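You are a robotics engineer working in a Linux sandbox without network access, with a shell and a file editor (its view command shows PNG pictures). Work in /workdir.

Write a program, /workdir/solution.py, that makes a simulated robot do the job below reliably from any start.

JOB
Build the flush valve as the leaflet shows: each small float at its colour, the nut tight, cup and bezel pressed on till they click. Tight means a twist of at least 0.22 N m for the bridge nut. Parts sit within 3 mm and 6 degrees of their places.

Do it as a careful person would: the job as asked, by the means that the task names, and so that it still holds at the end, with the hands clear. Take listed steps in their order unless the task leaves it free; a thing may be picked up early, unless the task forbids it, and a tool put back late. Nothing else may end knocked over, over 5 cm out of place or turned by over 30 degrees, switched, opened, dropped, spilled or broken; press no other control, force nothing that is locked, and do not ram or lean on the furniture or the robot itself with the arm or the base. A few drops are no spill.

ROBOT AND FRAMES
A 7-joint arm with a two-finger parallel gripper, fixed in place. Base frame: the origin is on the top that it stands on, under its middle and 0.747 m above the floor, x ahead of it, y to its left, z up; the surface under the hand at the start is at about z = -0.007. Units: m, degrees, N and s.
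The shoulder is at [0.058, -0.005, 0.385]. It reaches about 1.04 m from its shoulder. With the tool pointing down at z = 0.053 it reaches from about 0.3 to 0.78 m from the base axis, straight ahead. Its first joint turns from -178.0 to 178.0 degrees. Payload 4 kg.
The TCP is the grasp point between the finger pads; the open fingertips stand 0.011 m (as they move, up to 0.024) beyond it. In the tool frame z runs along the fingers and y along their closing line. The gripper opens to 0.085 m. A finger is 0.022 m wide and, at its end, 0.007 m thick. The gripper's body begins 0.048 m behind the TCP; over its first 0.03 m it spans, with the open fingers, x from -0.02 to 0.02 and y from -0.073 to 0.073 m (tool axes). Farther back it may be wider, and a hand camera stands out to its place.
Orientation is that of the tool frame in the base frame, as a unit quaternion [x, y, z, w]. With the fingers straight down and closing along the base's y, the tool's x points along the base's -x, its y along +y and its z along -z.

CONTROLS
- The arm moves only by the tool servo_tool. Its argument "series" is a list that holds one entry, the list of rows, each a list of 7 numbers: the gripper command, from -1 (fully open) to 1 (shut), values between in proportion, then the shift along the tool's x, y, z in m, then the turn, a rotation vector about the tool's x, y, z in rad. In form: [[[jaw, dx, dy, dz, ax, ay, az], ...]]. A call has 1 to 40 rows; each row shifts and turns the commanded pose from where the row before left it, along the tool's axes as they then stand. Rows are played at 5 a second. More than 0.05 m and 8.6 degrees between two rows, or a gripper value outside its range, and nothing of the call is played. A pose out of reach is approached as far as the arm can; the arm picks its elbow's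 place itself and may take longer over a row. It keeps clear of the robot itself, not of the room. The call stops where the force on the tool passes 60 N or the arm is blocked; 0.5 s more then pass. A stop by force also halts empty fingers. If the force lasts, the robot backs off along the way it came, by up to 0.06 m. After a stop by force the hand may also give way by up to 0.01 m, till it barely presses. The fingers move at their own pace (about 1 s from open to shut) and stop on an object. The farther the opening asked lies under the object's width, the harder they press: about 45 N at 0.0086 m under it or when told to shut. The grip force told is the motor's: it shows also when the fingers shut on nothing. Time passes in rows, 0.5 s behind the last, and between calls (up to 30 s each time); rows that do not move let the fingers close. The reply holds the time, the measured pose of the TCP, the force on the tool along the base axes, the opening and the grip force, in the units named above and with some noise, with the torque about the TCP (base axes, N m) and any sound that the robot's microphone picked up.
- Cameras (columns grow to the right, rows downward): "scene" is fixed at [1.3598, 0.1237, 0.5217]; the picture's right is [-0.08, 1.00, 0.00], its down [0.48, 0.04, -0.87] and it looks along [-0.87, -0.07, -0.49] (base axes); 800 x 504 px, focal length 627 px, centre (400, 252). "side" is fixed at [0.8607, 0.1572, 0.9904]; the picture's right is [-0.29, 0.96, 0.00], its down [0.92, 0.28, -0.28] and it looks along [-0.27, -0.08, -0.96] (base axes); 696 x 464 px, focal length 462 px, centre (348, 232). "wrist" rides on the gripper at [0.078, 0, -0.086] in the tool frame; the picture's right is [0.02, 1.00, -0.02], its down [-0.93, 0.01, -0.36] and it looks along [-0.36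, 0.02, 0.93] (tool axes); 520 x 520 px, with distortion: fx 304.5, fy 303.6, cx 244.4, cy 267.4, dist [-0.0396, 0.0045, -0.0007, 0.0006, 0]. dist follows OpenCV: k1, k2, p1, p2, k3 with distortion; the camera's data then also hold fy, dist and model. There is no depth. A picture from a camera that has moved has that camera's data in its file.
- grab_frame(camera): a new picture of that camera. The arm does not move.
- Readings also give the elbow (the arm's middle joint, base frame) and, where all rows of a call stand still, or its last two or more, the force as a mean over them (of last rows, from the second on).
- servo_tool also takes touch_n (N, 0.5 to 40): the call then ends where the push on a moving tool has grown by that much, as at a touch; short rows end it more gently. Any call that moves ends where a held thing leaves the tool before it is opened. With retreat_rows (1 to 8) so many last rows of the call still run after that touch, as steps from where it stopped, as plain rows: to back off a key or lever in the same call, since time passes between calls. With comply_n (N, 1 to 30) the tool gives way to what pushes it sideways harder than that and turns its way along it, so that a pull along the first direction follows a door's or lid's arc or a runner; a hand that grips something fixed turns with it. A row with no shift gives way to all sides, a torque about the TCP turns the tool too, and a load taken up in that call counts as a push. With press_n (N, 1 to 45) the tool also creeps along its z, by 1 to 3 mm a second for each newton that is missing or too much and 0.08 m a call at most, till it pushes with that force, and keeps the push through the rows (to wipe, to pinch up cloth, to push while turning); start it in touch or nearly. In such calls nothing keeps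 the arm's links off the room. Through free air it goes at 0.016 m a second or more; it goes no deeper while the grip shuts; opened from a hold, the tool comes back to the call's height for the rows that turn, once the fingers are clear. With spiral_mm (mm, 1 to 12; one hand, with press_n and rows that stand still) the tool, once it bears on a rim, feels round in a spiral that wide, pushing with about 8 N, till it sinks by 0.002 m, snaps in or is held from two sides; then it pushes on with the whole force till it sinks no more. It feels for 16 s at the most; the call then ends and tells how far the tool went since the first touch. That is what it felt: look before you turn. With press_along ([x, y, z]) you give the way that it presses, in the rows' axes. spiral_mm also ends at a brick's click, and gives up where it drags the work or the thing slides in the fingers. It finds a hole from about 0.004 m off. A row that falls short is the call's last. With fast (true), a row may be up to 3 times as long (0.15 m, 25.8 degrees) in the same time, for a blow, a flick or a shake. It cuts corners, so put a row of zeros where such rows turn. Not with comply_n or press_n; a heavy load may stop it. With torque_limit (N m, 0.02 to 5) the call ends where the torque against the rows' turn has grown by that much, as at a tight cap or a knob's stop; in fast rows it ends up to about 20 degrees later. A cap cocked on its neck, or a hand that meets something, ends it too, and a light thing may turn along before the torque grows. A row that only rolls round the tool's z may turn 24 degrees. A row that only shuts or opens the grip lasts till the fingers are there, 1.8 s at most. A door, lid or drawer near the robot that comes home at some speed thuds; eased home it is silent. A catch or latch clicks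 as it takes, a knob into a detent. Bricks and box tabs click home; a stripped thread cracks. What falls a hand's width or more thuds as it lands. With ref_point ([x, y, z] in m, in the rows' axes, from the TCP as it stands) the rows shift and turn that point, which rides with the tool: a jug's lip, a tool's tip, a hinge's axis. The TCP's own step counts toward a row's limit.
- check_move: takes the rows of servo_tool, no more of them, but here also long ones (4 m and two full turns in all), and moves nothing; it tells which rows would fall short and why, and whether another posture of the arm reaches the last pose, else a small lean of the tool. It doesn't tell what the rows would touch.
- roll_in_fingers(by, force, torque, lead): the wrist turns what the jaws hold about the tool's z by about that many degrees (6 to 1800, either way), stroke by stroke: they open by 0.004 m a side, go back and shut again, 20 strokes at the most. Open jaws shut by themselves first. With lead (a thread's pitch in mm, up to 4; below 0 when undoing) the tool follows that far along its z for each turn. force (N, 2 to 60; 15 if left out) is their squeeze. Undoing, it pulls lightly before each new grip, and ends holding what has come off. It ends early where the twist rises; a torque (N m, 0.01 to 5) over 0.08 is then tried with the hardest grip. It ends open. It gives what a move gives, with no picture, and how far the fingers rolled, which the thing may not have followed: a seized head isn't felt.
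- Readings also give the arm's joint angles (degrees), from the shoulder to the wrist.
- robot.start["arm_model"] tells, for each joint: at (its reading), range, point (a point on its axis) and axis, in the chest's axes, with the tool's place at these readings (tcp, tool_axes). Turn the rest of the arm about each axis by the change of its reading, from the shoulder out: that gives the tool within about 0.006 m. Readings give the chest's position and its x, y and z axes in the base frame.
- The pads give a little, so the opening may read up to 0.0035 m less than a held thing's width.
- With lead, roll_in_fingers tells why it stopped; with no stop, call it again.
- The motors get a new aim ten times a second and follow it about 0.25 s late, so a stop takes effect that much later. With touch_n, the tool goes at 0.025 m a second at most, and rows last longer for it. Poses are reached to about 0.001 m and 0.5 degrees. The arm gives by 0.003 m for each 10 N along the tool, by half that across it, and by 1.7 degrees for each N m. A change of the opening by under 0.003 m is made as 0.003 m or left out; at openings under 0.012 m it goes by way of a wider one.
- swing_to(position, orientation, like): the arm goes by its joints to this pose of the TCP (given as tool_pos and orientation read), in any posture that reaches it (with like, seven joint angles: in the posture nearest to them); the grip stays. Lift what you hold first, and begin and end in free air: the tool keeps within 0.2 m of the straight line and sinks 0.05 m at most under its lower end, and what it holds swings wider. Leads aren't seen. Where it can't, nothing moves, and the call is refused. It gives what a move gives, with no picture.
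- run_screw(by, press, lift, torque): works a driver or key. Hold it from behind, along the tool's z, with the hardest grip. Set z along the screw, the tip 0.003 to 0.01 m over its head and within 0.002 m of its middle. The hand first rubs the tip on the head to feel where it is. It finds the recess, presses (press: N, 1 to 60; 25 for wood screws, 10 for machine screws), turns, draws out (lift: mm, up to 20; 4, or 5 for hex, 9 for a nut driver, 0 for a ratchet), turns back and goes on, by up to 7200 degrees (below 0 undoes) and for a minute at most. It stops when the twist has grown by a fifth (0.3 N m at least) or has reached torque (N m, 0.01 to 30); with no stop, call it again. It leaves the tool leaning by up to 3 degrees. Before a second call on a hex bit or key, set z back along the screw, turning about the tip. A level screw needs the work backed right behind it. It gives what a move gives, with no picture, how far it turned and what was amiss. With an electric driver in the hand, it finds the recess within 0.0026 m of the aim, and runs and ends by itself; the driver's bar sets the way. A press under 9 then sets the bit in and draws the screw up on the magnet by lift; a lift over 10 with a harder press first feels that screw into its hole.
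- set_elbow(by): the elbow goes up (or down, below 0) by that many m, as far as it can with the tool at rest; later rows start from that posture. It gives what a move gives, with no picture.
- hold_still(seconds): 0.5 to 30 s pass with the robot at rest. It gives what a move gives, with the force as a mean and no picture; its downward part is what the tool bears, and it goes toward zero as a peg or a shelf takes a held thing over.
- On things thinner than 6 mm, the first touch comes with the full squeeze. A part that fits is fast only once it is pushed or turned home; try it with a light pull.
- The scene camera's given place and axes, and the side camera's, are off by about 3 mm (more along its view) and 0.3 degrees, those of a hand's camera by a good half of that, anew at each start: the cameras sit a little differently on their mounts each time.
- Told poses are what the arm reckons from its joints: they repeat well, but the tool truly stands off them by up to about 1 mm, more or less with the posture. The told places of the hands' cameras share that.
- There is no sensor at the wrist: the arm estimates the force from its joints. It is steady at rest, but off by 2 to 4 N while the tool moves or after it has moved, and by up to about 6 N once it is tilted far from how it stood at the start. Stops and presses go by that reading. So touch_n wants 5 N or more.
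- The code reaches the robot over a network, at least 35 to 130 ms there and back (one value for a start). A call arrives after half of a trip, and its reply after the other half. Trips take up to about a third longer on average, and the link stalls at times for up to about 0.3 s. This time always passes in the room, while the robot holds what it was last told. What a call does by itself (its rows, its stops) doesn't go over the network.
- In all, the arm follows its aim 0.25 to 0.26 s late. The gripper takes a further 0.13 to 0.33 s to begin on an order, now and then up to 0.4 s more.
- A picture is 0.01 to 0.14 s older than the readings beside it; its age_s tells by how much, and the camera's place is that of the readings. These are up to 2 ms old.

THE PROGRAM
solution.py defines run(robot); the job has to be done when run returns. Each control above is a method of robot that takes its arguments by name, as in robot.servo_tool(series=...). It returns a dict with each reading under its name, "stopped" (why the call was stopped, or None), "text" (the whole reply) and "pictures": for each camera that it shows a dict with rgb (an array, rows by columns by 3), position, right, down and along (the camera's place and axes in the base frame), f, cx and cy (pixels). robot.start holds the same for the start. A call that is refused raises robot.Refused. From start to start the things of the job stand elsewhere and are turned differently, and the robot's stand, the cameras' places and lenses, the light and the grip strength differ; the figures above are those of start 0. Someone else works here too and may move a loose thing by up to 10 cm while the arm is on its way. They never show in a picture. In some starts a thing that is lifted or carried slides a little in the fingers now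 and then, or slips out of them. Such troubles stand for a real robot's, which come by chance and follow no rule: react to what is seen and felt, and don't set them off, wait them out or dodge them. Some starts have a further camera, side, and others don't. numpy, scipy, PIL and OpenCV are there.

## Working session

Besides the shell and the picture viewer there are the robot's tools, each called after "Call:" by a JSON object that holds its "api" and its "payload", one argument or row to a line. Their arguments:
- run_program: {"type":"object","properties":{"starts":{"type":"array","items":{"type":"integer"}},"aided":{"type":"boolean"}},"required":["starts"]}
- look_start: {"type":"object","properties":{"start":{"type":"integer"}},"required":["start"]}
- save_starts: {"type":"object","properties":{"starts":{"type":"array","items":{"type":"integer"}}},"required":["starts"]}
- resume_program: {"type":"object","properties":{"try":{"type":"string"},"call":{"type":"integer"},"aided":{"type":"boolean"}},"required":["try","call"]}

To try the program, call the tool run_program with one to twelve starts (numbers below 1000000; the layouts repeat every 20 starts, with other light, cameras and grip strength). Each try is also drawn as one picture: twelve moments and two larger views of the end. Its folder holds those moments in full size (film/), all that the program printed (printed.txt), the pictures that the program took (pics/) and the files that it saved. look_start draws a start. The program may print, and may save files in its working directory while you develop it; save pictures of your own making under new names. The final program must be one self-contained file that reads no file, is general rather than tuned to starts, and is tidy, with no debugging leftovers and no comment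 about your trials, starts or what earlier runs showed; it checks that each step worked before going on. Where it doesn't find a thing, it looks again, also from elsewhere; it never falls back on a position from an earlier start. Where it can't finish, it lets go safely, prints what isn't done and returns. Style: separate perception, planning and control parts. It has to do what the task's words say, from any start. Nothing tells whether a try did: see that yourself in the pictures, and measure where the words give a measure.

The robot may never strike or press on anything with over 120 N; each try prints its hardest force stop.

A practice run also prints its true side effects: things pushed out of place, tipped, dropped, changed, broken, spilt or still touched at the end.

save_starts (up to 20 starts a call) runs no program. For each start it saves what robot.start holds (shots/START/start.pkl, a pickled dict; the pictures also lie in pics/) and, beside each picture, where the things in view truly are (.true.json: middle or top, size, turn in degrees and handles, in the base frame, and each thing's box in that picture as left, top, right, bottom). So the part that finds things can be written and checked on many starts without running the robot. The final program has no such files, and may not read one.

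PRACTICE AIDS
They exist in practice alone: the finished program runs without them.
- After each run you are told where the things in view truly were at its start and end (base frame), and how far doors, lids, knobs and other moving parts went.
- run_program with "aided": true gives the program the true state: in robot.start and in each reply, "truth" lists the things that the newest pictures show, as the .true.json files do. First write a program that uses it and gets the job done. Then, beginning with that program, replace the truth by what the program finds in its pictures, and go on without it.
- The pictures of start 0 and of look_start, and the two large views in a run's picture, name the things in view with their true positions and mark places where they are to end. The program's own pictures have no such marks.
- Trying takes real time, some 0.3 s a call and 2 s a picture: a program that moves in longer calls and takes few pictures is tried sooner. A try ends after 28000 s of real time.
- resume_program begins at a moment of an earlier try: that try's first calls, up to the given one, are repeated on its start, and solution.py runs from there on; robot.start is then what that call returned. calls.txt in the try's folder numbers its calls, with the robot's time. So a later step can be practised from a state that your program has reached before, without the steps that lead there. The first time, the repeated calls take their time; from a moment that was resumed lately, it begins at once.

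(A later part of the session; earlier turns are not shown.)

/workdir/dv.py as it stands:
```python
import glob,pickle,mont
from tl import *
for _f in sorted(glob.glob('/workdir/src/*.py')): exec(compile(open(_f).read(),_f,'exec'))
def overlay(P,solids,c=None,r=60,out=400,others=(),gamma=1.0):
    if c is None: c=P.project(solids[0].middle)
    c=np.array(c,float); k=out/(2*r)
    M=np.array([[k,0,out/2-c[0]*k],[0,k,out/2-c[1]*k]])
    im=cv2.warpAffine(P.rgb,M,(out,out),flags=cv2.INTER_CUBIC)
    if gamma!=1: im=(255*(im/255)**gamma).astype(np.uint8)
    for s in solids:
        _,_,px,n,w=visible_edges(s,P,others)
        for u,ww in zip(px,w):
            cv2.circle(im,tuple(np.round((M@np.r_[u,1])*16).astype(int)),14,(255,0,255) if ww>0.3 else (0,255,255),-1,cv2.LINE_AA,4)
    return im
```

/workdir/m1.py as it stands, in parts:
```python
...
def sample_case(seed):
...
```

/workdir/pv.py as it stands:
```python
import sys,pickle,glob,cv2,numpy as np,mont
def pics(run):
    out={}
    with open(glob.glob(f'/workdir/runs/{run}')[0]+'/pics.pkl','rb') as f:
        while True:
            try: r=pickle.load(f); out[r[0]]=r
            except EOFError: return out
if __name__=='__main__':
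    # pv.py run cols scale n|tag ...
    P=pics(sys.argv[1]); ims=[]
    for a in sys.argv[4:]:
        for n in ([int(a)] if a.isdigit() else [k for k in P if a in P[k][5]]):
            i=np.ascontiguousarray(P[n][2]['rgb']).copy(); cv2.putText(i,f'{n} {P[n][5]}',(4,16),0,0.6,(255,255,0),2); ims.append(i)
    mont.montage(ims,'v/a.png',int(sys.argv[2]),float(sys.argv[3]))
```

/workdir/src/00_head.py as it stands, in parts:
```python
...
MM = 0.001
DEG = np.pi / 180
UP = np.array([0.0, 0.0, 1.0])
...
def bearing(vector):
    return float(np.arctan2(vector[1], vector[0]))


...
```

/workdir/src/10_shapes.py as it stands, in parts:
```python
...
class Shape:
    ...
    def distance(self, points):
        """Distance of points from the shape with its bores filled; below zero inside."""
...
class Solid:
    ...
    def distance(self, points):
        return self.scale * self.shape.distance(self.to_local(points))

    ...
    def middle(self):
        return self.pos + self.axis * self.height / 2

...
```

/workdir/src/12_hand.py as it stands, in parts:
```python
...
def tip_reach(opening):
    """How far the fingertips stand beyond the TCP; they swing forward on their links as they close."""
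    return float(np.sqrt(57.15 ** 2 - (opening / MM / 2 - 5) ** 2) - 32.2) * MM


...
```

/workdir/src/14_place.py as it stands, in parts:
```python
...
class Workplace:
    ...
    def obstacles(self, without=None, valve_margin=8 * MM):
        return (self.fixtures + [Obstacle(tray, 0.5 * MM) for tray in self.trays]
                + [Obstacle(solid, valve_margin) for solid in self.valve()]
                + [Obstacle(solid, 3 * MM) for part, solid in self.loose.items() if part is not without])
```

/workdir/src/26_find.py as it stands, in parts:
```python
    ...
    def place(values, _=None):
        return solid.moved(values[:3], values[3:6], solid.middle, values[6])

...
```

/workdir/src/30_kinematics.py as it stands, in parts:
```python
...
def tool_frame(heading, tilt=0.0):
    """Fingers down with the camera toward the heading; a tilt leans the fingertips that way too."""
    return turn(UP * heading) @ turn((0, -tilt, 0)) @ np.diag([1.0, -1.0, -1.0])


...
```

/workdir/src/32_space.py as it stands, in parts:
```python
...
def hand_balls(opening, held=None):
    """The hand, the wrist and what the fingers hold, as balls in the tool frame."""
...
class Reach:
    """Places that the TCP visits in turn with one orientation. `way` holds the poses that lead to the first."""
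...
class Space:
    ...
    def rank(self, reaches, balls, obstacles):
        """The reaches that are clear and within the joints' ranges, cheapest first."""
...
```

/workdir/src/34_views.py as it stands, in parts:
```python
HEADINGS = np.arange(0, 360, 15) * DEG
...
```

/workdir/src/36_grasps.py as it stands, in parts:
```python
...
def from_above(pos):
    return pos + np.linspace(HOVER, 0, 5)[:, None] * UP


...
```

```bash
cd /workdir && cat src/26_* src/28_* ; cat m1.py m1s.sh xdrop.py xn.py dbg.py
```

```text
FOUND, BODY_SHOWN, STILL_THERE = 0.62, 0.55, 0.45
REACH_AREA = (-0.35, -1.05), (1.1, 1.05)
WIDE_REACHES = (6, 5, 4, 3, 2, 1.5)
FIXED_CAMERA_ERROR = 18 * MM


def half_turn(step):
    return np.arange(0, 180, step) * DEG


def colour_doubt(solid, colour, pictures, others=()):
    """How much (from 0 up) the solid's colour in the pictures speaks against its being the thing of that colour."""
    core = solid.to_base(solid.shape.core())
    seen = np.vstack([picture.colours(picture.project(core[picture.shows(core, others)])) for picture in pictures])
    angle = np.arccos(min(unit(np.median(seen, 0) + 8) @ unit(np.add(colour, 8.0)), 1)) if len(seen) else 0.0
    return max(angle - 13 * DEG, angle / 20) / (20 * DEG)


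def share_in_view(solid, pictures, others=()):
    core = solid.to_base(solid.shape.core())
    return max(picture.shows(core, others, border=8).mean() for picture in pictures)


def refine(solid, pictures, others=(), across=2 * MM, height=0.5 * MM, lean=0.0, growth=0.0, reaches=(4, 3, 2, 1.5)):
    """The solid moved to where the pictures show it, within the given freedoms, and the fit."""
    yaw = 3 * DEG if len(solid.shape.boxes) or abs(solid.axis[2]) < 0.9 else 0.0

    def place(values, _=None):
        return solid.moved(values[:3], values[3:6], solid.middle, values[6])

    fit = fit_edges(place, [across, across, height, lean, lean, yaw, growth], pictures, others, reaches)
    return place(fit.values), fit


def likeness(part, solid, pictures, others=()):
    """How well (up to 1) the pictures show the part at the solid's place; each of them may be a little off."""
    fits = [refine(solid, [picture], others, 0.5 * MM, 0.0, reaches=(2, 1.5))[1] for picture in pictures]
    support = sum(fit.support * fit.shown for fit in fits) / max(sum(fit.shown for fit in fits), 1)
    return support - colour_doubt(solid, part.colour, pictures, others)


def best_shift(solid, pictures, shifts, others=()):
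    return solid.moved(shifts[sum(edge_scores(solid, picture, shifts, others) for picture in pictures).argmax()])


def paper_contrast(picture, poses, border, outward, margin):
    """For each pose (x, y, yaw) of a border, how much whiter the picture is just inside it than just outside."""
    whiteness = np.log(cv2.morphologyEx(picture.smooth.min(-1), cv2.MORPH_CLOSE, np.ones((11, 11))) + 10)
    margin = margin if picture.hand else max(margin, FIXED_CAMERA_ERROR)
    shifts, rots = (poses * FLAT)[:, None], turns_about(UP, -poses[:, 2])
    inner, outer = (picture.project((border + side * margin * outward) @ rots + shifts) for side in (-1, 1))
    steps = np.clip((sample(whiteness, inner) - sample(whiteness, outer)) / 0.3, -1, 1) - 0.3
    return (steps * sample(picture.clear, inner) * sample(picture.clear, outer)).mean(1)


def find_leaflet(pictures, table_z):
    """The sloping leaflet, or None. The best of many poses are narrowed down to where its border shows."""
    sheet = Solid(LEAFLET, UP * (table_z + 2 * MM), turn((LEAFLET_SLOPE, 0, 0)))
    (left, right), (bottom, top), _ = LEAFLET.boxes[0]
    corners = sheet.to_base([(left, bottom, 0), (right, bottom, 0), (right, top, 0), (left, top, 0)])
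    sides = [(a + (b - a) / 8, b + (a - b) / 8) for a, b in zip(corners, np.roll(corners, -1, 0))]
    border, tangents = segments(sides, 0.05)
    outward = np.cross(tangents, sheet.axis)
    poses = np.vstack([grid(0.8, 0.04) + (0.3, 0, yaw) for yaw in np.arange(0, 360, 10) * DEG])
    nudges = np.vstack([grid(1, 0.5) + UP * yaw for yaw in np.linspace(-4, 4, 5)])
    for margin in np.array([40, 25, 16, 10, 7, 5]) * MM:
        scores = sum(paper_contrast(picture, poses, border, outward, margin) for picture in pictures)
        best = poses[np.argsort(-scores)[:150]]
        poses = (best[:, None] + margin * nudges).reshape(-1, 3)
    return sheet.moved(best[0] * FLAT, best[0] * UP) if scores.max() > 0.2 else None


def find_trays(view, yaws, count):
    """Likely trays in a view at the height of their rims, each with its score."""
    def sides(yaw, half_gap, half_length):
        ends = [[(side * x, -half_length, 0), (side * x, half_length, 0)]
                for side in (-1, 1) for x in (half_gap, half_gap - 4 * MM)]
        return view.match(*segments(np.array(ends) @ turn(-UP * yaw), view.cell))

    widths, lengths = (np.arange(low, high, view.cell) for low, high in TRAY_HALF_SIZES)
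    scores, sizes = [], []
    for yaw in yaws:
        long = np.array([sides(yaw, width, lengths[0] - 0.01) for width in widths])
        short = np.array([sides(yaw + np.pi / 2, length, widths[0] - 0.01) for length in lengths])
        scores.append((long.max(0) + short.max(0)) / 2)
        sizes.append(np.uint8([long.argmax(0), short.argmax(0)]))
    trays = []
    for point, layer, score in view.peaks(scores, count, 2 * widths[0]):
        width, length = sizes[layer][(..., *view.cell_of(point))]
        rim = tray_rim(widths[width], lengths[length])
        trays.append((Solid(rim, point - UP * TRAY_RIM, turn(UP * yaws[layer])), score))
    return trays


def find_body(pictures, place, area):
    """The valve's body, or None. When it is first found, its size and the table's height are measured too."""
    known = place.body is not None
    view = TopView(pictures, area, place.table_z + PLATE.height, 3 * MM)
    guesses = [guess for scale in ([place.scale] if known else [0.93, 0.98, 1.03, 1.08])
               for guess in view.search(Solid(PLATE, UP * place.table_z, scale=scale), half_turn(4), 4)]
    guesses.sort(key=lambda guess: colour_doubt(guess[0], PLATE_COLOUR, pictures) - guess[1])
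    best, best_support = None, BODY_SHOWN if known else STILL_THERE
    for plate, _ in guesses[:4]:
        body = replace(plate, shape=BODY)
        if known and body.rot[:, 0] @ place.body.rot[:, 0] < 0:
            body = body.moved(spin=UP * np.pi)
        fitted, freedom = place.with_body(body).valve()[1:], {} if known else {"height": 5 * MM, "growth": 0.03}
        body = best_shift(body, pictures, grid(6 * MM, MM), fitted)
        body, fit = refine(body, pictures, fitted, 4 * MM, reaches=WIDE_REACHES, **freedom)
        if fit.support > best_support:
            best, best_support = body, fit.support
    return best


def read_marks(body, picture):
    """How much redder the mark at the body's +x end is than the one at its -x end; 0 where they don't show."""
    xs, zs = (ticks.ravel() for ticks in np.meshgrid(np.linspace(-5, 5, 5), np.linspace(21, 27, 4)))
    side, redness = np.sign(body.to_local(picture.eye)[1]), []
    for end in (-ROD_OFFSET, ROD_OFFSET):
        patch = body.to_base(np.c_[end + xs, 0 * xs + 12 * side, zs] * MM)
        if not picture.shows(patch).all():
            return 0.0
        red, green, _ = picture.colours(picture.project(patch)).mean(0)
        redness.append((red - green) / (red + green))
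    return redness[1] - redness[0]


def rest_poses(part, scale, fallen):
    """How a part may rest over the origin: the solid, the height of its clearest edges and the yaws to try."""
    upright = Solid(part.shape, np.zeros(3), scale=scale)
    poses = [(upright, upright.height, [0.0] if part.is_round else half_turn(4))]
    if fallen and part.is_round:
        lying = upright.moved(UP * upright.radius - upright.middle, (0, np.pi / 2, 0), upright.middle)
        poses.append((lying, upright.radius, half_turn(10)))
        if not part.fits_either_way_up:
            poses.append((lying, upright.radius, half_turn(10) + np.pi))
            poses.append((upright.upside_down(), upright.height, [0.0]))
    return poses


def propped(guess, pictures, others):
    """Places near a guess where the part may lean or lie on something."""
    shifts, starts = grid(7 * MM, MM), []
    for spin, lift in product(grid(30 * DEG, 15 * DEG), (0, 8 * MM)):
        solid = guess.moved(spin=spin, about=guess.middle)
        solid = solid.moved(UP * (solid.highest - guess.highest + lift))
        scores = sum(edge_scores(solid, picture, shifts) for picture in pictures)
        starts.append((scores.max(), solid.moved(shifts[scores.argmax()])))
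    best = sorted(starts, key=lambda start: -start[0])[:3]
    return [refine(solid, pictures, others, 3 * MM, 4 * MM, 8 * DEG, reaches=WIDE_REACHES)[0] for _, solid in best]


def part_sightings(part, pictures, place, area, others, fallen):
    """Places in the area where the part seems to rest, each with its merit."""
    level = place.table_z + TRAY_FLOOR / 2
    count, least_score = (8, 0.2) if fallen else (3, 0.45)
    for pose, height, yaws in rest_poses(part, place.scale, fallen):
        view = TopView(pictures, area, level + height, 1.2 * MM)
        for guess, score in view.search(pose.moved(UP * level), yaws, count):
            guess = guess.moved(UP * (place.ground(guess.middle) - level))
            if score < least_score or colour_doubt(guess, part.colour, pictures) > 0.4:
                continue
            if any(overlap(guess.moved(UP * fallen * 10 * MM), other) for other in others):
                continue
            solid, fit = refine(best_shift(guess, pictures, grid(4 * MM, 0.8 * MM), others), pictures, others)
            leaning = propped(guess, pictures, others) if fallen and fit.support < 0.75 else []
            for each in (solid, *leaning):
                if share_in_view(each, pictures, others) > 0.5:
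                    yield likeness(part, each, pictures, others) - 0.08 * (each is not solid), each


def overlap(solid, other):
    """Whether two things can't both be where they are said to be."""
    return other.distance(np.linspace(solid.pos, solid.top, 7)[1:-1]).min() < 1.5 * MM


def update_parts(place, pictures, area, parts, fallen=()):
    """Brings the places of the loose parts up to date; those in `fallen` are looked for on any face."""
    confirmed = {}
    for part, solid in list(place.loose.items()):
        others = place.valve() + [other for other in place.loose.values() if other is not solid]
        if share_in_view(solid, pictures, others) > 0.8:
            solid, _ = refine(solid, pictures, others, height=0.2 * MM)
            if likeness(part, solid, pictures, others) > STILL_THERE:
                confirmed[part] = solid
            else:
                place.last_seen[part] = place.loose.pop(part).middle
    others = place.valve() + list(confirmed.values())
    sightings = [(*sighting, part) for part in parts if part not in confirmed
                 for sighting in part_sightings(part, pictures, place, area, others, part in fallen)]
    for merit, solid, part in sorted(sightings, key=lambda sighting: -sighting[0]):
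        if merit > FOUND and part not in confirmed and not any(overlap(solid, other) for other in confirmed.values()):
            confirmed[part] = solid
    place.loose.update(confirmed)
    return confirmed


def measure_body(place, pictures):
    """The body where nearby pictures show it, and the fit.

    The camera is known best near the fingers, so a small turn of the whole view about them is fitted along.
    """
    def placed(values):
        return place.body.moved(values[:3], UP * values[3])

    def seen(values, picture):
        return placed(values).moved(spin=values[4:], about=picture.hand.pos)

    spread = [2 * MM, 2 * MM, 0.3 * MM, 1.5 * DEG] + [0.05 * DEG] * 3
    fit = fit_edges(seen, spread, pictures, place.valve()[1:], WIDE_REACHES)
    return placed(fit.values), fit


def gauge_body(body, pictures):
    """The body with its size and height, and the turn about the TCP (tool frame) with which the camera shows it."""
    def placed(values):
        return body.moved(values[:3], UP * values[3], growth=values[4])

    def seen(values, picture):
        return placed(values).moved(spin=picture.hand.rot @ values[5:], about=picture.hand.pos)

    pictures = [picture for picture in pictures if share_in_view(body, [picture]) > 0.5
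                and refine(body, [picture], across=0.5 * MM)[1].support > BODY_SHOWN]
    fit = fit_edges(seen, [2 * MM] * 3 + [DEG, 0.01] + [0.15 * DEG] * 3, pictures, reaches=WIDE_REACHES)
    return placed(fit.values), fit.values[5:]


def find_in_grip(part, solid, picture):
    """The part as the fingers have closed on it, or None. They centre it, and may squeeze a soft one aside."""
    closing = picture.hand.rot[:, 1]
    solid = solid.moved(closing * ((picture.hand.pos - solid.middle) @ closing))
    if part.is_soft:
        solid = best_shift(solid, [picture], grid(4 * MM, 0.4 * MM))
    solid, fit = refine(solid, [picture], across=MM, height=0.0)
    return solid if fit.support - colour_doubt(solid, part.colour, [picture]) > 0.2 else None


def find_on_post(part, pictures, place):
    """The part where it sits on its post, be that at its seat or stuck higher up, and the fit."""
    place.move_body(measure_body(place, pictures)[0])
    others = [place.seat(other) for other in place.fitted if other is not part] + [place.body]
    guesses = [place.seat(part, height) for height in np.arange(part.seat, part.entry + 3, 2.0)]
    shifts = grid(1.6 * MM, 0.8 * MM)
    guesses.sort(key=lambda guess: sum(edge_scores(guess, picture, shifts, others) for picture in pictures).max())
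    found = [refine(place.seat(part), pictures, others, MM, MM, 0.5 * DEG)]
    for guess in guesses[-3:]:
        solid, fit = refine(guess, pictures, others, 2 * MM, 3 * MM, 6 * DEG, reaches=WIDE_REACHES * 2)
        found.append((solid, replace(fit, support=0.85 * fit.support)))
    return max(found, key=lambda each: each[1].support)


def measure_fitted(part, pictures, place):
    """The level shift from a fitted part's seat to where the pictures show it; zero if they don't."""
    seat, others = place.seat(part), [place.seat(other) for other in place.fitted if other is not part]
    solid = best_shift(seat, pictures, grid(3 * MM, 0.3 * MM), others)
    solid, fit = refine(solid, pictures, others, MM, MM, reaches=(2, 1.5, 1.5))
    return (solid.pos - seat.pos) * FLAT * (fit.support > STILL_THERE)


def is_seated(solid, seat, run):
    return -4 * MM < solid.pos[2] - seat.pos[2] < (3 + run) * MM and solid.lean < 5 * DEG


class Hold:
    """A part between the pads. `solid` is its place in the tool frame, kept up to date if it slides.

    A fit in the hand alone is a little off, so `looks` keeps such a fit and only a clear change of it counts.
    """

    def __init__(self, part, solid, picture):
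        self.part, self.solid = part, solid.seen_from(picture.hand.pos, picture.hand.rot)
        self.looks, self.support = self.fit(self.solid, picture, 0.5)

    @staticmethod
    def fit(guess, picture, freedom):
        """The guess slid and swung between the pads to where the picture shows it, and its support."""
        def slid(values):
            return guess.moved(values[:3], (0, values[3], 0), guess.middle)

        fit = fit_edges(lambda values, _: slid(values).carried_by(picture.hand.pos, picture.hand.rot),
                        np.array([MM, 0.05 * MM, MM, DEG]) * freedom, [picture], reaches=(3, 2, 1.5, 1.5))
        return slid(fit.values), fit.support

    def slides(self, picture):
        """Places that the part may have slid to, each with its merit; the farther, the less likely."""
        hand = picture.hand
        shifts = grid(14 * MM, 0.7 * MM, hand.rot[:, 0], hand.rot[:, 2])
        for swing in np.arange(-24, 25, 4) * DEG:
            guess = self.looks.moved(spin=(0, swing, 0), about=self.looks.middle).carried_by(hand.pos, hand.rot)
            scores = edge_scores(guess, picture, shifts) - 8 * np.linalg.norm(shifts, axis=1)
            for start in {scores.argmax(), len(shifts) // 2}:
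                looks, support = self.fit(guess.moved(shifts[start]).seen_from(hand.pos, hand.rot), picture, 0.5)
                shift = looks.middle - self.looks.middle
                merit = support - 20 * np.linalg.norm(shift) - 0.4 * np.sqrt(abs(swing))
                yield merit, shift, turn_vector(looks.rot @ self.looks.rot.T)

    def trim(self, picture):
        """Follows a slight creep across the line of sight, in a picture with nothing close behind the part."""
        hand = picture.hand
        across = unit(np.cross((0, 1, 0), self.looks.middle - hand.to_local(picture.eye)))
        picture = copy.copy(picture)
        picture.held = None
        fit = fit_edges(lambda values, _: self.looks.moved(values * across).carried_by(hand.pos, hand.rot),
                        [0.5 * MM], [picture], reaches=(3, 2, 1.5))
        self.solid, self.looks = self.solid.moved(fit.values * across), self.looks.moved(fit.values * across)

    def follow(self, picture):
        """Follows the part if it has slid. Returns whether it is still in the hand."""
        _, support = self.fit(self.looks, picture, 0.1)
        if support < 0.85 * self.support:
            merit, shift, swing = max(self.slides(picture), key=lambda slide: slide[0])
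            if merit > support + 0.08:
                support = merit
                self.solid, self.looks = (solid.moved(shift, swing, solid.middle) for solid in (self.solid, self.looks))
        shown = self.looks.carried_by(picture.hand.pos, picture.hand.rot)
        return support - colour_doubt(shown, self.part.colour, [picture]) > 0.25 * self.support
import time
from hv import *
import hv
RUNS=sorted(glob.glob('/workdir/runs/036*')+glob.glob('/workdir/runs/039*'))
def stages():
    try: return pickle.load(open('/tmp/stages.pkl','rb'))
    except Exception: pass
    out={}
    for run in RUNS:
        R=load(run.split('/')[-1]); start=pickle.load(open(run+'/start.pkl','rb')); start={k:start[k] for k in ('arm_model','chest position','chest axes')}
        for p in PARTS:
            n=min(k for k in R if R[k][5]=='pick '+p.name); out[run[-11:],p.name]=(R[n][6],start)
    pickle.dump(out,open('/tmp/stages.pkl','wb')); return out
ST=stages()
def sample_case(seed):
    rng=np.random.default_rng(seed); keys=list(ST); key=keys[rng.integers(len(keys))]; st,start=ST[key]; part=NAME[key[1]]; pl=place_of(st)
    poses=rest_poses(part,pl.scale,True); k=rng.integers(len(poses)); 
    if part.shape.height<16*MM and k in (1,2): k=0 if k==1 else 3
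    pose=poses[k][0].moved(spin=UP*rng.uniform(0,7),about=np.zeros(3))
    while True:
        xy=rng.uniform(-1,1,2)*(0.11,0.095); on=abs(xy[0])<0.076 and abs(xy[1])<0.056
        s=pose.moved(pl.body.to_base((*xy,0.0162*on))); pts=np.vstack([s.to_base(s.shape.outline(UP)[0]),s.to_base(s.shape.core())])
        if min(v.distance(pts).min() for v in pl.valve()+pl.trays)>-0.1*MM: break
    pl.loose[part]=s
    return key,Space(Kinematics(start),pl),part,xy,on
if __name__=='__main__':
    for seed in range(int(sys.argv[1]),int(sys.argv[2])):
        key,sp,part,xy,on=sample_case(seed); t=time.process_time(); P=plan_picks(sp,part,[]); s=sp.place.loose[part]
        print(seed,key,'lean %.0f'%(s.lean/DEG),(xy/MM).round(),'plate' if on else 'table','cost %.1f tilt %.0f'%(P[0].cost,upright_tilt(P[0].grasp)/DEG) if P else 'DRAG' if plan_drags(sp,part) else 'NONE','%.0fs'%(time.process_time()-t),flush=True)
for w in plate table; do echo "$w: total $(grep -c " $w " $1) NONE $(grep " $w " $1 | grep -c NONE) DRAG $(grep " $w " $1 | grep -c DRAG) cost>10 $(grep " $w " $1 | grep -cE 'cost [0-9]{2}')"; done
_put = Fitter.put; _dropped = set(); _rng = [None]
def put(self, part):
    if part not in _dropped and PARTS.index(part) in DROP:
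        _dropped.add(part); arm = self.arm
        _rng[0] = _rng[0] or np.random.default_rng(int(self.place.scale * 1e6) % 100000)
        rng = _rng[0]; p0, r0, jaw = arm.aim_pos, arm.aim_rot, arm.jaw
        tilt = np.arcsin(r0[2, 0])
        rot = turn(r0[:, 1] * rng.uniform(15, 50) * DEG * (1 if tilt < 5 * DEG else -1)) @ r0
        if abs(np.arcsin(rot[2, 0])) > 52 * DEG: rot = r0 @ rot.T @ r0
        arm.move(p0 - UP * rng.uniform(0.0, 0.03), rot); arm.grip(FULL_OPENING); arm.jaw = jaw; arm.play([[0] * 6]); arm.move(p0, r0)
        try: self.pilot.look()
        finally:
            t = TRUTH[part.name]; print('DROP', part.name, 'tilt', t['tilt'], 'moved %.0f' % (level_distance(t['centre'], self.taken_from) / MM), _n[0])
    return _put(self, part)
Fitter.put = put
_fit3 = Fitter.fit
def fit3(self, part):
    try: _fit3(self, part)
    except StepFailed as e:
        print('GAVE UP', part.name, e)
        if self.pilot.hold: self.set_down()
        if part not in self.place.fitted: self.place.fitted.append(part)
        raise
Fitter.fit = fit3
_fit2 = Fitter.fit
def fit2(self, part):
    if PARTS.index(part) >= NPARTS: raise StepFailed('test over')
    _fit2(self, part)
Fitter.fit = fit2

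import pickle, time, traceback
np.set_printoptions(precision=2, suppress=True, linewidth=200)
_log = open('log.txt', 'w'); _n = [0]; TRUTH = {}; _tag = ['']; _pl = [None]
def D(*a): print(*a, file=_log, flush=True)
_call = Arm.call
def call(self, control, **k):
    try: r = _call(self, control, **k); _n[0] += 1
    except self.robot.Refused as e: D('  REFUSED', control, e); raise
    extra = ','.join('%s=%s' % (a, b) for a, b in k.items() if a not in ('series', 'position', 'orientation', 'like'))
    st = (r['stopped'] or '').replace('the force on the tool changed by as much as was asked', 'TOUCH')[:90]
    D('  #%d' % _n[0], control[:5], extra, 'p', (self.pos / MM).round(1), 'e', ((self.pos - self.aim_pos) / MM).round(1), 'F', self.force, 'Mz', r['moment'][2], 'w %.1f/%.0f' % (self.opening / MM, self.reply['finger_force']), st, r.get('heard') or '')
    if self.let_go and _pl[0].hold: print('LETGO', _tag[0], _n[0])
    if r.get('heard') and r['heard'] != 'snap': print('HEARD', r['heard'], _n[0])
    return r
Arm.call = call
def frame(self, camera):
    r = self.robot.grab_frame(camera=camera); _n[0] += 1
    TRUTH.update({t['name']: t for t in r.get('truth') or []})
    who = [f.name for f in traceback.extract_stack() if f.name in ('overview', 'study_body', 'study_tray', 'search', 'follow_body', 'pick', 'close_on', 'put', 'insert', 'withdraw', 'approach', 'view_post', 'study_buttons')]
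    tag = (who[-1] if who else '') + ' ' + _tag[0]
    with open('pics.pkl', 'ab') as f: pickle.dump((_n[0], camera, r['pictures'][camera], self.opening, dict(TRUTH), tag, state()), f)
    D('  #%d' % _n[0], 'picture', tag, 't=%.0f' % self.reply['time_s'])
    return r['pictures'][camera]
Arm.frame = frame
def state():
    P = _pl[0]; pl = P.place; so = lambda s: s and (s.pos, s.rot, s.scale)
    return dict(table_z=pl.table_z, scale=pl.scale, body=so(pl.body), posts=dict(pl.posts), loose={p.name: so(s) for p, s in pl.loose.items()}, fitted=[p.name for p in pl.fitted],
                trays=[(t.shape.boxes.max((0, 2))[:2], t.pos, t.rot) for t in pl.trays], leaflet=[so(o.solid) for o in pl.fixtures[1:]], mount=(P.mount.eye, P.mount.axes),
                hold=P.hold and (P.hold.part.name, so(P.hold.solid), so(P.hold.looks), P.hold.support), joints=P.arm.joints, arm=(P.arm.pos, P.arm.rot), told=mean_pose(P.mount.told))
def wrapf(owner, name, after):
    f = owner[name] if isinstance(owner, dict) else getattr(owner, name)
    def g(*a, **k):
        pre = a[0].solid if name == 'follow' else None
        r = f(*a, **k); after(r, *a, **({'pre': pre} if pre else {})); return r
    owner.__setitem__(name, g) if isinstance(owner, dict) else setattr(owner, name, g)
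def terr(name, s):
    t = TRUTH.get(name); return '' if not t else 'TRUE d%s tilt %s' % (((np.array(t['centre']) - s.middle) / MM).round(1), t['tilt'])
G = globals(); _mb = measure_body
wrapf(Pilot, '__init__', lambda r, s, robot: (_pl.__setitem__(0, s), pickle.dump(robot.start, open('start.pkl', 'wb'))))
wrapf(Pilot, 'travel', lambda r, s, R: D('travel n=%d cost %.1f tilt %.0f gap %.0f q' % (len(R), r.cost, np.degrees(np.arcsin(r.rot[2, 0])), r.gap / MM), np.degrees(s.arm.joints).round()))
wrapf(Pilot, 'change_posture', lambda r, *a: print('SWING', _n[0]))
wrapf(Fitter, 'push_down', lambda r, *a: print('PUSH', _n[0]))
wrapf(Fitter, 'drag_clear', lambda r, *a: print('DRAG', _n[0]))
wrapf(Scout, 'survey', lambda r, s: (D('survey scale %.3f z %.1f' % (s.place.scale, s.place.table_z / MM), s.place.posts), (len(s.place.loose), len(s.place.trays), len(s.place.fixtures)) != (13, 2, 2) and print('SURVEY', len(s.place.loose), len(s.place.trays), len(s.place.fixtures))))
wrapf(G, 'measure_body', lambda r, pl, P: D('body', len(P), (r[1].values[:3] / MM), (r[1].values[3:] / DEG), 'sup %.2f' % r[1].support))
wrapf(G, 'find_on_post', lambda r, part, P, pl: D('on post', part.name, (r[0].pos - pl.seat(part).pos) / MM, 'lean %.1f sup %.2f' % (r[0].lean / DEG, r[1].support), terr(part.name, pl.seat(part))))
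wrapf(G, 'update_parts', lambda r, pl, *a: D('parts seen', len(r), 'known', len(pl.loose), 'missing', [p.name for p in a[2] if p not in pl.loose], [(p.name, terr(p.name, s)) for p, s in r.items() if p.name in TRUTH and np.linalg.norm(TRUTH[p.name]['centre'] - s.middle) > 0.004]))
wrapf(Hold, 'follow', lambda r, h, P, pre: D('hold', r, 'sup %.2f/%.2f' % (h.fit(h.looks, P, 0.1)[1], h.support), '' if pre is h.solid else 'SLID %s %.1f' % ((h.solid.middle - pre.middle) @ pre.rot / MM, turn_vector(h.solid.rot @ pre.rot.T)[1] / DEG), terr(h.part.name, h.solid.carried_by(P.hand.pos, P.hand.rot))))
wrapf(Pilot, 'feel', lambda r, s, *a: s.hold and D('felt', r, 'part at', (s.place.body.to_local(s.held().pos) / MM).round(1)))
wrapf(G, 'measure_fitted', lambda r, part, P, pl: D('fitted', part.name, len(P), r / MM, terr(part.name, pl.seat(part))))
def _lr(P, s, *a):
    v = share_in_view(s.place.body, [P], s.place.valve()[1:])
    if v > 0.1: D('bodyinview %.2f' % v, 'sup %.2f shown %.0f' % (lambda f: (f.support, f.shown))(_mb(s.place, [P])[1]))
wrapf(Scout, 'look_round', _lr)
_fit = Fitter.fit
def fit(self, part): _tag[0] = part.name; D('=====', part.name, 'cpu %.0f' % time.process_time()); _fit(self, part)
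Fitter.fit = fit
_init = StepFailed.__init__
StepFailed.__init__ = lambda s, m: (D('FAILED', m), _init(s, m + ' #%d' % _n[0]))[0]
```

```bash
cd /workdir && grep NONE m1.txt | sed "s/('[0-9_a-z]*', //" | sort -k2,4 | cut -c1-90; cat src/30_* | head -40
```

```text
114 'button bezel') lean 180 [-75. -93.] table NONE 0s
289 'button bezel') lean 180 [-93.  92.] table NONE 0s
41 'button bezel') lean 180 [21. 90.] table NONE 0s
96 'button bezel') lean 180 [-90.  88.] table NONE 0s
101 'button cup') lean 180 [104. -52.] table NONE 0s
130 'button cup') lean 90 [-108.    1.] table NONE 1s
138 'button cup') lean 90 [13. 83.] table NONE 1s
144 'button cup') lean 180 [-74. -83.] table NONE 1s
160 'button cup') lean 90 [-32.  27.] plate NONE 1s
20 'button cup') lean 90 [-88.  92.] table NONE 0s
247 'button cup') lean 180 [-109.  -23.] table NONE 1s
261 'button cup') lean 90 [56. 51.] plate NONE 1s
276 'button cup') lean 180 [-12.  86.] table NONE 0s
39 'button cup') lean 90 [17. 55.] plate NONE 0s
70 'button cup') lean 90 [-39.  88.] table NONE 1s
77 'button cup') lean 180 [-28.  55.] plate NONE 1s
120 'centre button') lean 90 [ 10. -24.] plate NONE 1s
137 'centre button') lean 90 [ 15. -29.] plate NONE 1s
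169 'centre button') lean 0 [-9. 40.] plate NONE 1s
187 'centre button') lean 0 [  1. -37.] plate NONE 1s
267 'centre button') lean 90 [ 70. -91.] table NONE 1s
37 'centre button') lean 90 [-95.  39.] table NONE 1s
80 'centre button') lean 90 [-102.   18.] table NONE 1s
84 'centre button') lean 90 [-60.  45.] plate NONE 1s
125 'full flush float') lean 90 [63. 71.] table NONE 1s
155 'full flush float') lean 0 [-30.  27.] plate NONE 1s
157 'full flush float') lean 0 [-23. -58.] table NONE 1s
162 'full flush float') lean 0 [32. 60.] table NONE 1s
185 'full flush float') lean 0 [-31. -22.] plate NONE 1s
206 'full flush float') lean 90 [109. -34.] table NONE 1s
23 'full flush float') lean 90 [-82. -73.] table NONE 1s
236 'full flush float') lean 90 [92. 45.] table NONE 1s
72 'full flush float') lean 90 [-59. -73.] table NONE 1s
87 'full flush float') lean 90 [-72.  -4.] plate NONE 1s
95 'full flush float') lean 90 [-60. -23.] plate NONE 1s
113 'half flush float') lean 0 [-78.  21.] table NONE 1s
128 'half flush float') lean 90 [-92.  16.] table NONE 1s
146 'half flush float') lean 90 [-92. -81.] table NONE 1s
16 'half flush float') lean 90 [-89. -29.] table NONE 1s
220 'half flush float') lean 90 [87. 79.] table NONE 1s
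231 'half flush float') lean 90 [ 29. -69.] table NONE 1s
254 'half flush float') lean 0 [ 55. -61.] table NONE 1s
32 'half flush float') lean 0 [-27. -34.] plate NONE 1s
153 'long float stop') lean 90 [-86.  68.] table NONE 1s
225 'long float stop') lean 90 [110. -51.] table NONE 1s
256 'long float stop') lean 90 [109.  -6.] table NONE 1s
74 'long float stop') lean 90 [-109.   47.] table NONE 1s
232 'ring button') lean 90 [ 11. -44.] plate NONE 1s
244 'ring button') lean 0 [-35.  29.] plate NONE 0s
298 'ring button') lean 90 [-10.  82.] table NONE 1s
76 'ring button') lean 90 [40. 42.] plate NONE 1s
145 'short float stop') lean 90 [ 81. -55.] table NONE 1s
174 'short float stop') lean 90 [ 93. -17.] table NONE 1s
177 'short float stop') lean 0 [ 71. -63.] table NONE 1s
191 'short float stop') lean 90 [-88. -19.] table NONE 1s
210 'short float stop') lean 90 [-107.   13.] table NONE 1s
274 'short float stop') lean 90 [-8. 69.] table NONE 1s
282 'short float stop') lean 90 [49. 40.] plate NONE 1s
66 'short float stop') lean 90 [-94.  24.] table NONE 1s
31 'valve bridge') lean 0 [-47. -38.] plate NONE 1s
166 'valve piston') lean 90 [ 45. -51.] plate NONE 1s
223 'valve piston') lean 180 [ 39. -36.] plate NONE 1s
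263 'valve piston') lean 90 [-93.  17.] table NONE 1s
281 'valve piston') lean 90 [-31.  35.] plate NONE 1s
287 'valve piston') lean 180 [-109.   40.] table NONE 0s
64 'valve piston') lean 180 [ 79. -79.] table NONE 0s
158 'valve seal') lean 180 [54. 92.] table NONE 0s
165 'valve seal') lean 0 [-85.  92.] table NONE 0s
212 'valve seal') lean 180 [-58.  47.] plate NONE 1s
296 'valve seal') lean 180 [-73.  43.] plate NONE 0s
42 'valve seal') lean 180 [-89.  90.] table NONE 0s
5 'valve seal') lean 180 [-20. -86.] table NONE 1s


# ======================================================================================================
# Planning
# ======================================================================================================

def tool_frame(heading, tilt=0.0):
    """Fingers down with the camera toward the heading; a tilt leans the fingertips that way too."""
    return turn(UP * heading) @ turn((0, -tilt, 0)) @ np.diag([1.0, -1.0, -1.0])


def heading_of(rot):
    return bearing(np.cross(UP, rot[:, 1]))


class Kinematics:
    """The arm's joints, for many postures at once."""

    def __init__(self, start):
        model = start["arm_model"]
        chest, frame = np.array(start["chest position"]), np.array(start["chest axes"])
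        self.limits = np.radians(model["range"])
        self.points, self.axes = chest + np.array(model["point"]) @ frame, unit(np.array(model["axis"]) @ frame)
        self.tcp = chest + np.array(model["tcp"]) @ frame
        self.tool = turn(turn_vector((np.array(model["tool_axes"]) @ frame).T))
        self.tcp, self.tool, self.points, self.axes = (a[0] for a in self.forward(-np.radians([model["at"]])))
        self.upper_arm, self.forearm = np.diff(self.points[[1, 3, 5], 2])
        self.wrist = self.tool.T @ (self.points[5] - self.tcp)

    def forward(self, joints):
        """TCP, tool axes, and each joint's point and axis."""
        rot, shift = np.tile(np.eye(3), (len(joints), 1, 1)), np.zeros((len(joints), 3))
        points, axes = [], []
        for point, axis, angles in zip(self.points, self.axes, np.transpose(joints)):
            points.append(rot @ point + shift)
            axes.append(rot @ axis)
            rot = rot @ turns_about(axis, angles)
            shift = points[-1] - rot @ point
        return rot @ self.tcp + shift, rot @ self.tool, np.stack(points, 1), np.stack(axes, 1)
```

```bash
cd /workdir && cat py.sh hv.py ed.py; cat > m2.py <<'EOF'
from m1 import *
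def gen(part,s):
    fallen=45*DEG<s.lean<135*DEG
    if not part.is_round: heads=[(s.yaw+k*np.pi,'across') for k in (0,1)]
    elif fallen: heads=[(bearing(s.axis)+k*np.pi/2,'ends' if k%2 else 'across') for k in range(4)]
    else: heads=[(h,'across') for h in HEADINGS]
    for h,kind in heads:
        if not part.is_round: qs=[s.middle+s.rot[:,0]*a*MM for a in (0,-25,25,-50,50)]
        elif kind=='ends': qs=[s.middle,s.middle+UP*s.radius*0.6]
        else: qs=[s.middle+s.axis*a*(s.height/2-3*MM) for a in (0,-1,1)]
        for q in qs:
            for tilt in np.arange(-60,76,15)*DEG:
                rot=tool_frame(h,tilt); w=s.height if kind=='ends' else 2*s.radius if part.is_round else 38*MM*s.scale
                yield kind,w,Reach(from_above(q-rot@(-7*MM*np.sign(tilt),0,tip_reach(w)-4*MM)),rot)
if __name__=='__main__':
  for l in open('m1.txt'):
    if 'NONE' not in l: continue
    seed=int(l.split()[0]); key,sp,part,xy,on=sample_case(seed); s=sp.place.loose[part]; out=[]
    G=list(gen(part,s))
    for kind in ('across','ends'):
        R=[r for k,w,r in G if k==kind]
        if not R: continue
        w=[w for k,w,r in G if k==kind][0]; balls=np.vstack([hand_balls(w),hand_balls(w+4*MM)])
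        a=sp.rank(R,balls,sp.place.obstacles(part,MM))
        R2=[replace(r,path=r.path[-1]-np.linspace(0.08,0,5)[:,None]*r.rot[:,2]) for r in R]
        b=sp.rank(R2,balls,sp.place.obstacles(part,MM))
        out.append('%s %d/%d'%(kind,len(a),len(b)))
    print(seed,part.name,'lean %.0f'%(s.lean/DEG),(xy/MM).round(),'plate' if on else 'table','r=%.2f'%np.hypot(*s.pos[:2]),'tray %.0f'%(min(t.distance(s.middle[None])[0] for t in sp.place.trays)/MM),out,flush=True)
EOF
./py.sh m2.py | sort -k2,4
```

```text
#!/bin/bash
cd /workdir; PYTHONPATH=/workdir:$PYTHONPATH python3 "$@"
import sys
from dv import *
from pv import pics
def mk(rec):
    n,cam,pic,op,truth,tag,st=rec
    start=pickle.load(open(RUN+'/start.pkl','rb'))
    m=CameraMount(start['pictures']['wrist'],SimpleNamespace(pos=np.array(start['tool_pos']),rot=Rotation.from_quat(start['orientation']).as_matrix())); m.eye,m.axes=st['mount']
    if 'arm' in st: pos,rot=st['arm']; m.told=[st['told']]*10
    else: p=Picture(pic); rot=turn(turn_vector(p.axes.T@m.told[0][1])); pos=p.eye-rot@m.told[0][0]
    return m.picture(pic,SimpleNamespace(pos=pos,rot=rot,opening=op))
NAME={p.name:p for p in PARTS}
def place_of(st):
    pl=Workplace(); pl.table_z,pl.scale,pl.posts=st['table_z'],st['scale'],st['posts']
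    pl.body=st['body'] and Solid(BODY,*st['body']); pl.loose={NAME[k]:Solid(NAME[k].shape,*v) for k,v in st['loose'].items()}; pl.fitted=[NAME[k] for k in st['fitted']]
    pl.trays=[Solid(tray_rim(*h),p,r) for h,p,r in st['trays']]; pl.fixtures+=[Obstacle(Solid(LEAFLET,*s),0.02) for s in st['leaflet']]
    return pl
def load(run):
    global RUN
    RUN=glob.glob('/workdir/runs/'+run)[0]; return pics(run)
if __name__=='__main__':
    R=load(sys.argv[1]); ims=[]
    ks=[k for k in R if any(a==str(k) or a in R[k][5] for a in sys.argv[2:])]
    for k in ks:
        P=mk(R[k]); nxt=R[min(j for j in R if j>k)][6]['hold'] or R[k][6]['hold']
        if not nxt: continue
        s=Solid(NAME[nxt[0]].shape,*nxt[2]).carried_by(P.hand.pos,P.hand.rot)
        im=overlay(P,[s],r=90,out=380); cv2.putText(im,str(k),(4,16),0,0.6,(255,255,0),2); ims.append(im)
    mont.montage(ims,'v/a.png',4,1)
def sub(f,a,b):
    f='/workdir/'+(f if f.endswith('.py') else __import__('glob').glob('src/'+f+'*',root_dir='/workdir')[0])
    s=open(f).read(); assert s.count(a)==1,(f,a,s.count(a)); open(f,'w').write(s.replace(a,b))
def between(f,a,b,new):
    f='/workdir/'+(f if f.endswith('.py') else __import__('glob').glob('src/'+f+'*',root_dir='/workdir')[0])
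    s=open(f).read(); assert s.count(a)==1,(f,a,s.count(a)); i=s.index(a); j=s.index(b,i+1) if b else len(s); open(f,'w').write(s[:i]+new+s[j:])
114 button bezel lean 180 [-75. -93.] table r=0.63 tray 61 ['across 48/34']
289 button bezel lean 180 [-93.  92.] table r=0.40 tray 99 ['across 0/0']
41 button bezel lean 180 [21. 90.] table r=0.51 tray 126 ['across 9/9']
96 button bezel lean 180 [-90.  88.] table r=0.50 tray 125 ['across 66/61']
101 button cup lean 180 [104. -52.] table r=0.72 tray 49 ['across 19/25']
130 button cup lean 90 [-108.    1.] table r=0.39 tray 124 ['across 5/4', 'ends 10/14']
138 button cup lean 90 [13. 83.] table r=0.50 tray 134 ['across 8/8', 'ends 0/0']
144 button cup lean 180 [-74. -83.] table r=0.63 tray 10 ['across 79/72']
160 button cup lean 90 [-32.  27.] plate r=0.55 tray 132 ['across 0/0', 'ends 0/0']
20 button cup lean 90 [-88.  92.] table r=0.48 tray 144 ['across 16/15', 'ends 36/33']
247 button cup lean 180 [-109.  -23.] table r=0.56 tray 69 ['across 52/57']
261 button cup lean 90 [56. 51.] plate r=0.52 tray 132 ['across 12/12', 'ends 0/2']
276 button cup lean 180 [-12.  86.] table r=0.48 tray 157 ['across 18/19']
39 button cup lean 90 [17. 55.] plate r=0.54 tray 148 ['across 0/1', 'ends 10/9']
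70 button cup lean 90 [-39.  88.] table r=0.46 tray 140 ['across 0/0', 'ends 3/3']
77 button cup lean 180 [-28.  55.] plate r=0.52 tray 115 ['across 23/29']
120 centre button lean 90 [ 10. -24.] plate r=0.62 tray 75 ['across 0/0', 'ends 0/0']
137 centre button lean 90 [ 15. -29.] plate r=0.57 tray 136 ['across 0/3', 'ends 0/0']
169 centre button lean 0 [-9. 40.] plate r=0.55 tray 142 ['across 6/13']
187 centre button lean 0 [  1. -37.] plate r=0.64 tray 140 ['across 0/0']
267 centre button lean 90 [ 70. -91.] table r=0.73 tray 154 ['across 4/4', 'ends 8/8']
37 centre button lean 90 [-95.  39.] table r=0.52 tray 118 ['across 2/2', 'ends 0/0']
80 centre button lean 90 [-102.   18.] table r=0.44 tray 87 ['across 2/2', 'ends 0/0']
84 centre button lean 90 [-60.  45.] plate r=0.44 tray 106 ['across 0/0', 'ends 0/0']
125 full flush float lean 90 [63. 71.] table r=0.53 tray 139 ['across 0/0', 'ends 3/3']
155 full flush float lean 0 [-30.  27.] plate r=0.52 tray 160 ['across 0/0']
157 full flush float lean 0 [-23. -58.] table r=0.62 tray 138 ['across 24/15']
162 full flush float lean 0 [32. 60.] table r=0.55 tray 121 ['across 53/46']
185 full flush float lean 0 [-31. -22.] plate r=0.60 tray 75 ['across 0/0']
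206 full flush float lean 90 [109. -34.] table r=0.68 tray 108 ['across 7/7', 'ends 22/20']
23 full flush float lean 90 [-82. -73.] table r=0.66 tray 82 ['across 0/0', 'ends 4/4']
236 full flush float lean 90 [92. 45.] table r=0.59 tray 78 ['across 0/0', 'ends 10/10']
72 full flush float lean 90 [-59. -73.] table r=0.39 tray 54 ['across 0/0', 'ends 13/13']
87 full flush float lean 90 [-72.  -4.] plate r=0.46 tray 81 ['across 1/1', 'ends 0/0']
95 full flush float lean 90 [-60. -23.] plate r=0.62 tray 137 ['across 1/1', 'ends 1/1']
113 half flush float lean 0 [-78.  21.] table r=0.54 tray 114 ['across 16/12']
128 half flush float lean 90 [-92.  16.] table r=0.42 tray 121 ['across 0/0', 'ends 1/1']
146 half flush float lean 90 [-92. -81.] table r=0.49 tray 20 ['across 2/2', 'ends 16/15']
16 half flush float lean 90 [-89. -29.] table r=0.64 tray 75 ['across 0/0', 'ends 3/1']
220 half flush float lean 90 [87. 79.] table r=0.42 tray 96 ['across 15/15', 'ends 8/8']
231 half flush float lean 90 [ 29. -69.] table r=0.56 tray 104 ['across 0/0', 'ends 7/7']
254 half flush float lean 0 [ 55. -61.] table r=0.69 tray 38 ['across 13/11']
32 half flush float lean 0 [-27. -34.] plate r=0.54 tray 103 ['across 4/14']
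153 long float stop lean 90 [-86.  68.] table r=0.40 tray 69 ['across 6/4', 'ends 7/7']
225 long float stop lean 90 [110. -51.] table r=0.70 tray 147 ['across 7/5', 'ends 13/10']
256 long float stop lean 90 [109.  -6.] table r=0.46 tray 68 ['across 12/12', 'ends 7/7']
74 long float stop lean 90 [-109.   47.] table r=0.45 tray 27 ['across 2/2', 'ends 0/0']
232 ring button lean 90 [ 11. -44.] plate r=0.55 tray 142 ['across 0/0', 'ends 0/1']
244 ring button lean 0 [-35.  29.] plate r=0.47 tray 153 ['across 0/0']
298 ring button lean 90 [-10.  82.] table r=0.58 tray 115 ['across 7/7', 'ends 0/0']
76 ring button lean 90 [40. 42.] plate r=0.56 tray 127 ['across 0/0', 'ends 12/13']
145 short float stop lean 90 [ 81. -55.] table r=0.68 tray 145 ['across 0/0', 'ends 0/0']
174 short float stop lean 90 [ 93. -17.] table r=0.56 tray 131 ['across 0/0', 'ends 2/0']
177 short float stop lean 0 [ 71. -63.] table r=0.58 tray 62 ['across 2/0']
191 short float stop lean 90 [-88. -19.] table r=0.57 tray 91 ['across 0/0', 'ends 0/0']
210 short float stop lean 90 [-107.   13.] table r=0.54 tray 104 ['across 6/6', 'ends 22/18']
274 short float stop lean 90 [-8. 69.] table r=0.54 tray 149 ['across 0/0', 'ends 0/0']
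282 short float stop lean 90 [49. 40.] plate r=0.47 tray 120 ['across 0/0', 'ends 5/6']
66 short float stop lean 90 [-94.  24.] table r=0.42 tray 143 ['across 0/0', 'ends 0/0']
31 valve bridge lean 0 [-47. -38.] plate r=0.64 tray 102 ['across 4/6']
166 valve piston lean 90 [ 45. -51.] plate r=0.49 tray 82 ['across 17/15', 'ends 16/12']
223 valve piston lean 180 [ 39. -36.] plate r=0.56 tray 148 ['across 5/3']
263 valve piston lean 90 [-93.  17.] table r=0.45 tray 94 ['across 5/2', 'ends 14/13']
281 valve piston lean 90 [-31.  35.] plate r=0.56 tray 166 ['across 5/5', 'ends 10/10']
287 valve piston lean 180 [-109.   40.] table r=0.42 tray 158 ['across 1/1']
64 valve piston lean 180 [ 79. -79.] table r=0.70 tray 162 ['across 104/85']
158 valve seal lean 180 [54. 92.] table r=0.53 tray 146 ['across 46/38']
165 valve seal lean 0 [-85.  92.] table r=0.41 tray 103 ['across 0/0']
212 valve seal lean 180 [-58.  47.] plate r=0.54 tray 145 ['across 31/30']
296 valve seal lean 180 [-73.  43.] plate r=0.52 tray 135 ['across 34/34']
42 valve seal lean 180 [-89.  90.] table r=0.49 tray 148 ['across 0/0']
5 valve seal lean 180 [-20. -86.] table r=0.53 tray 35 ['across 31/28']
```

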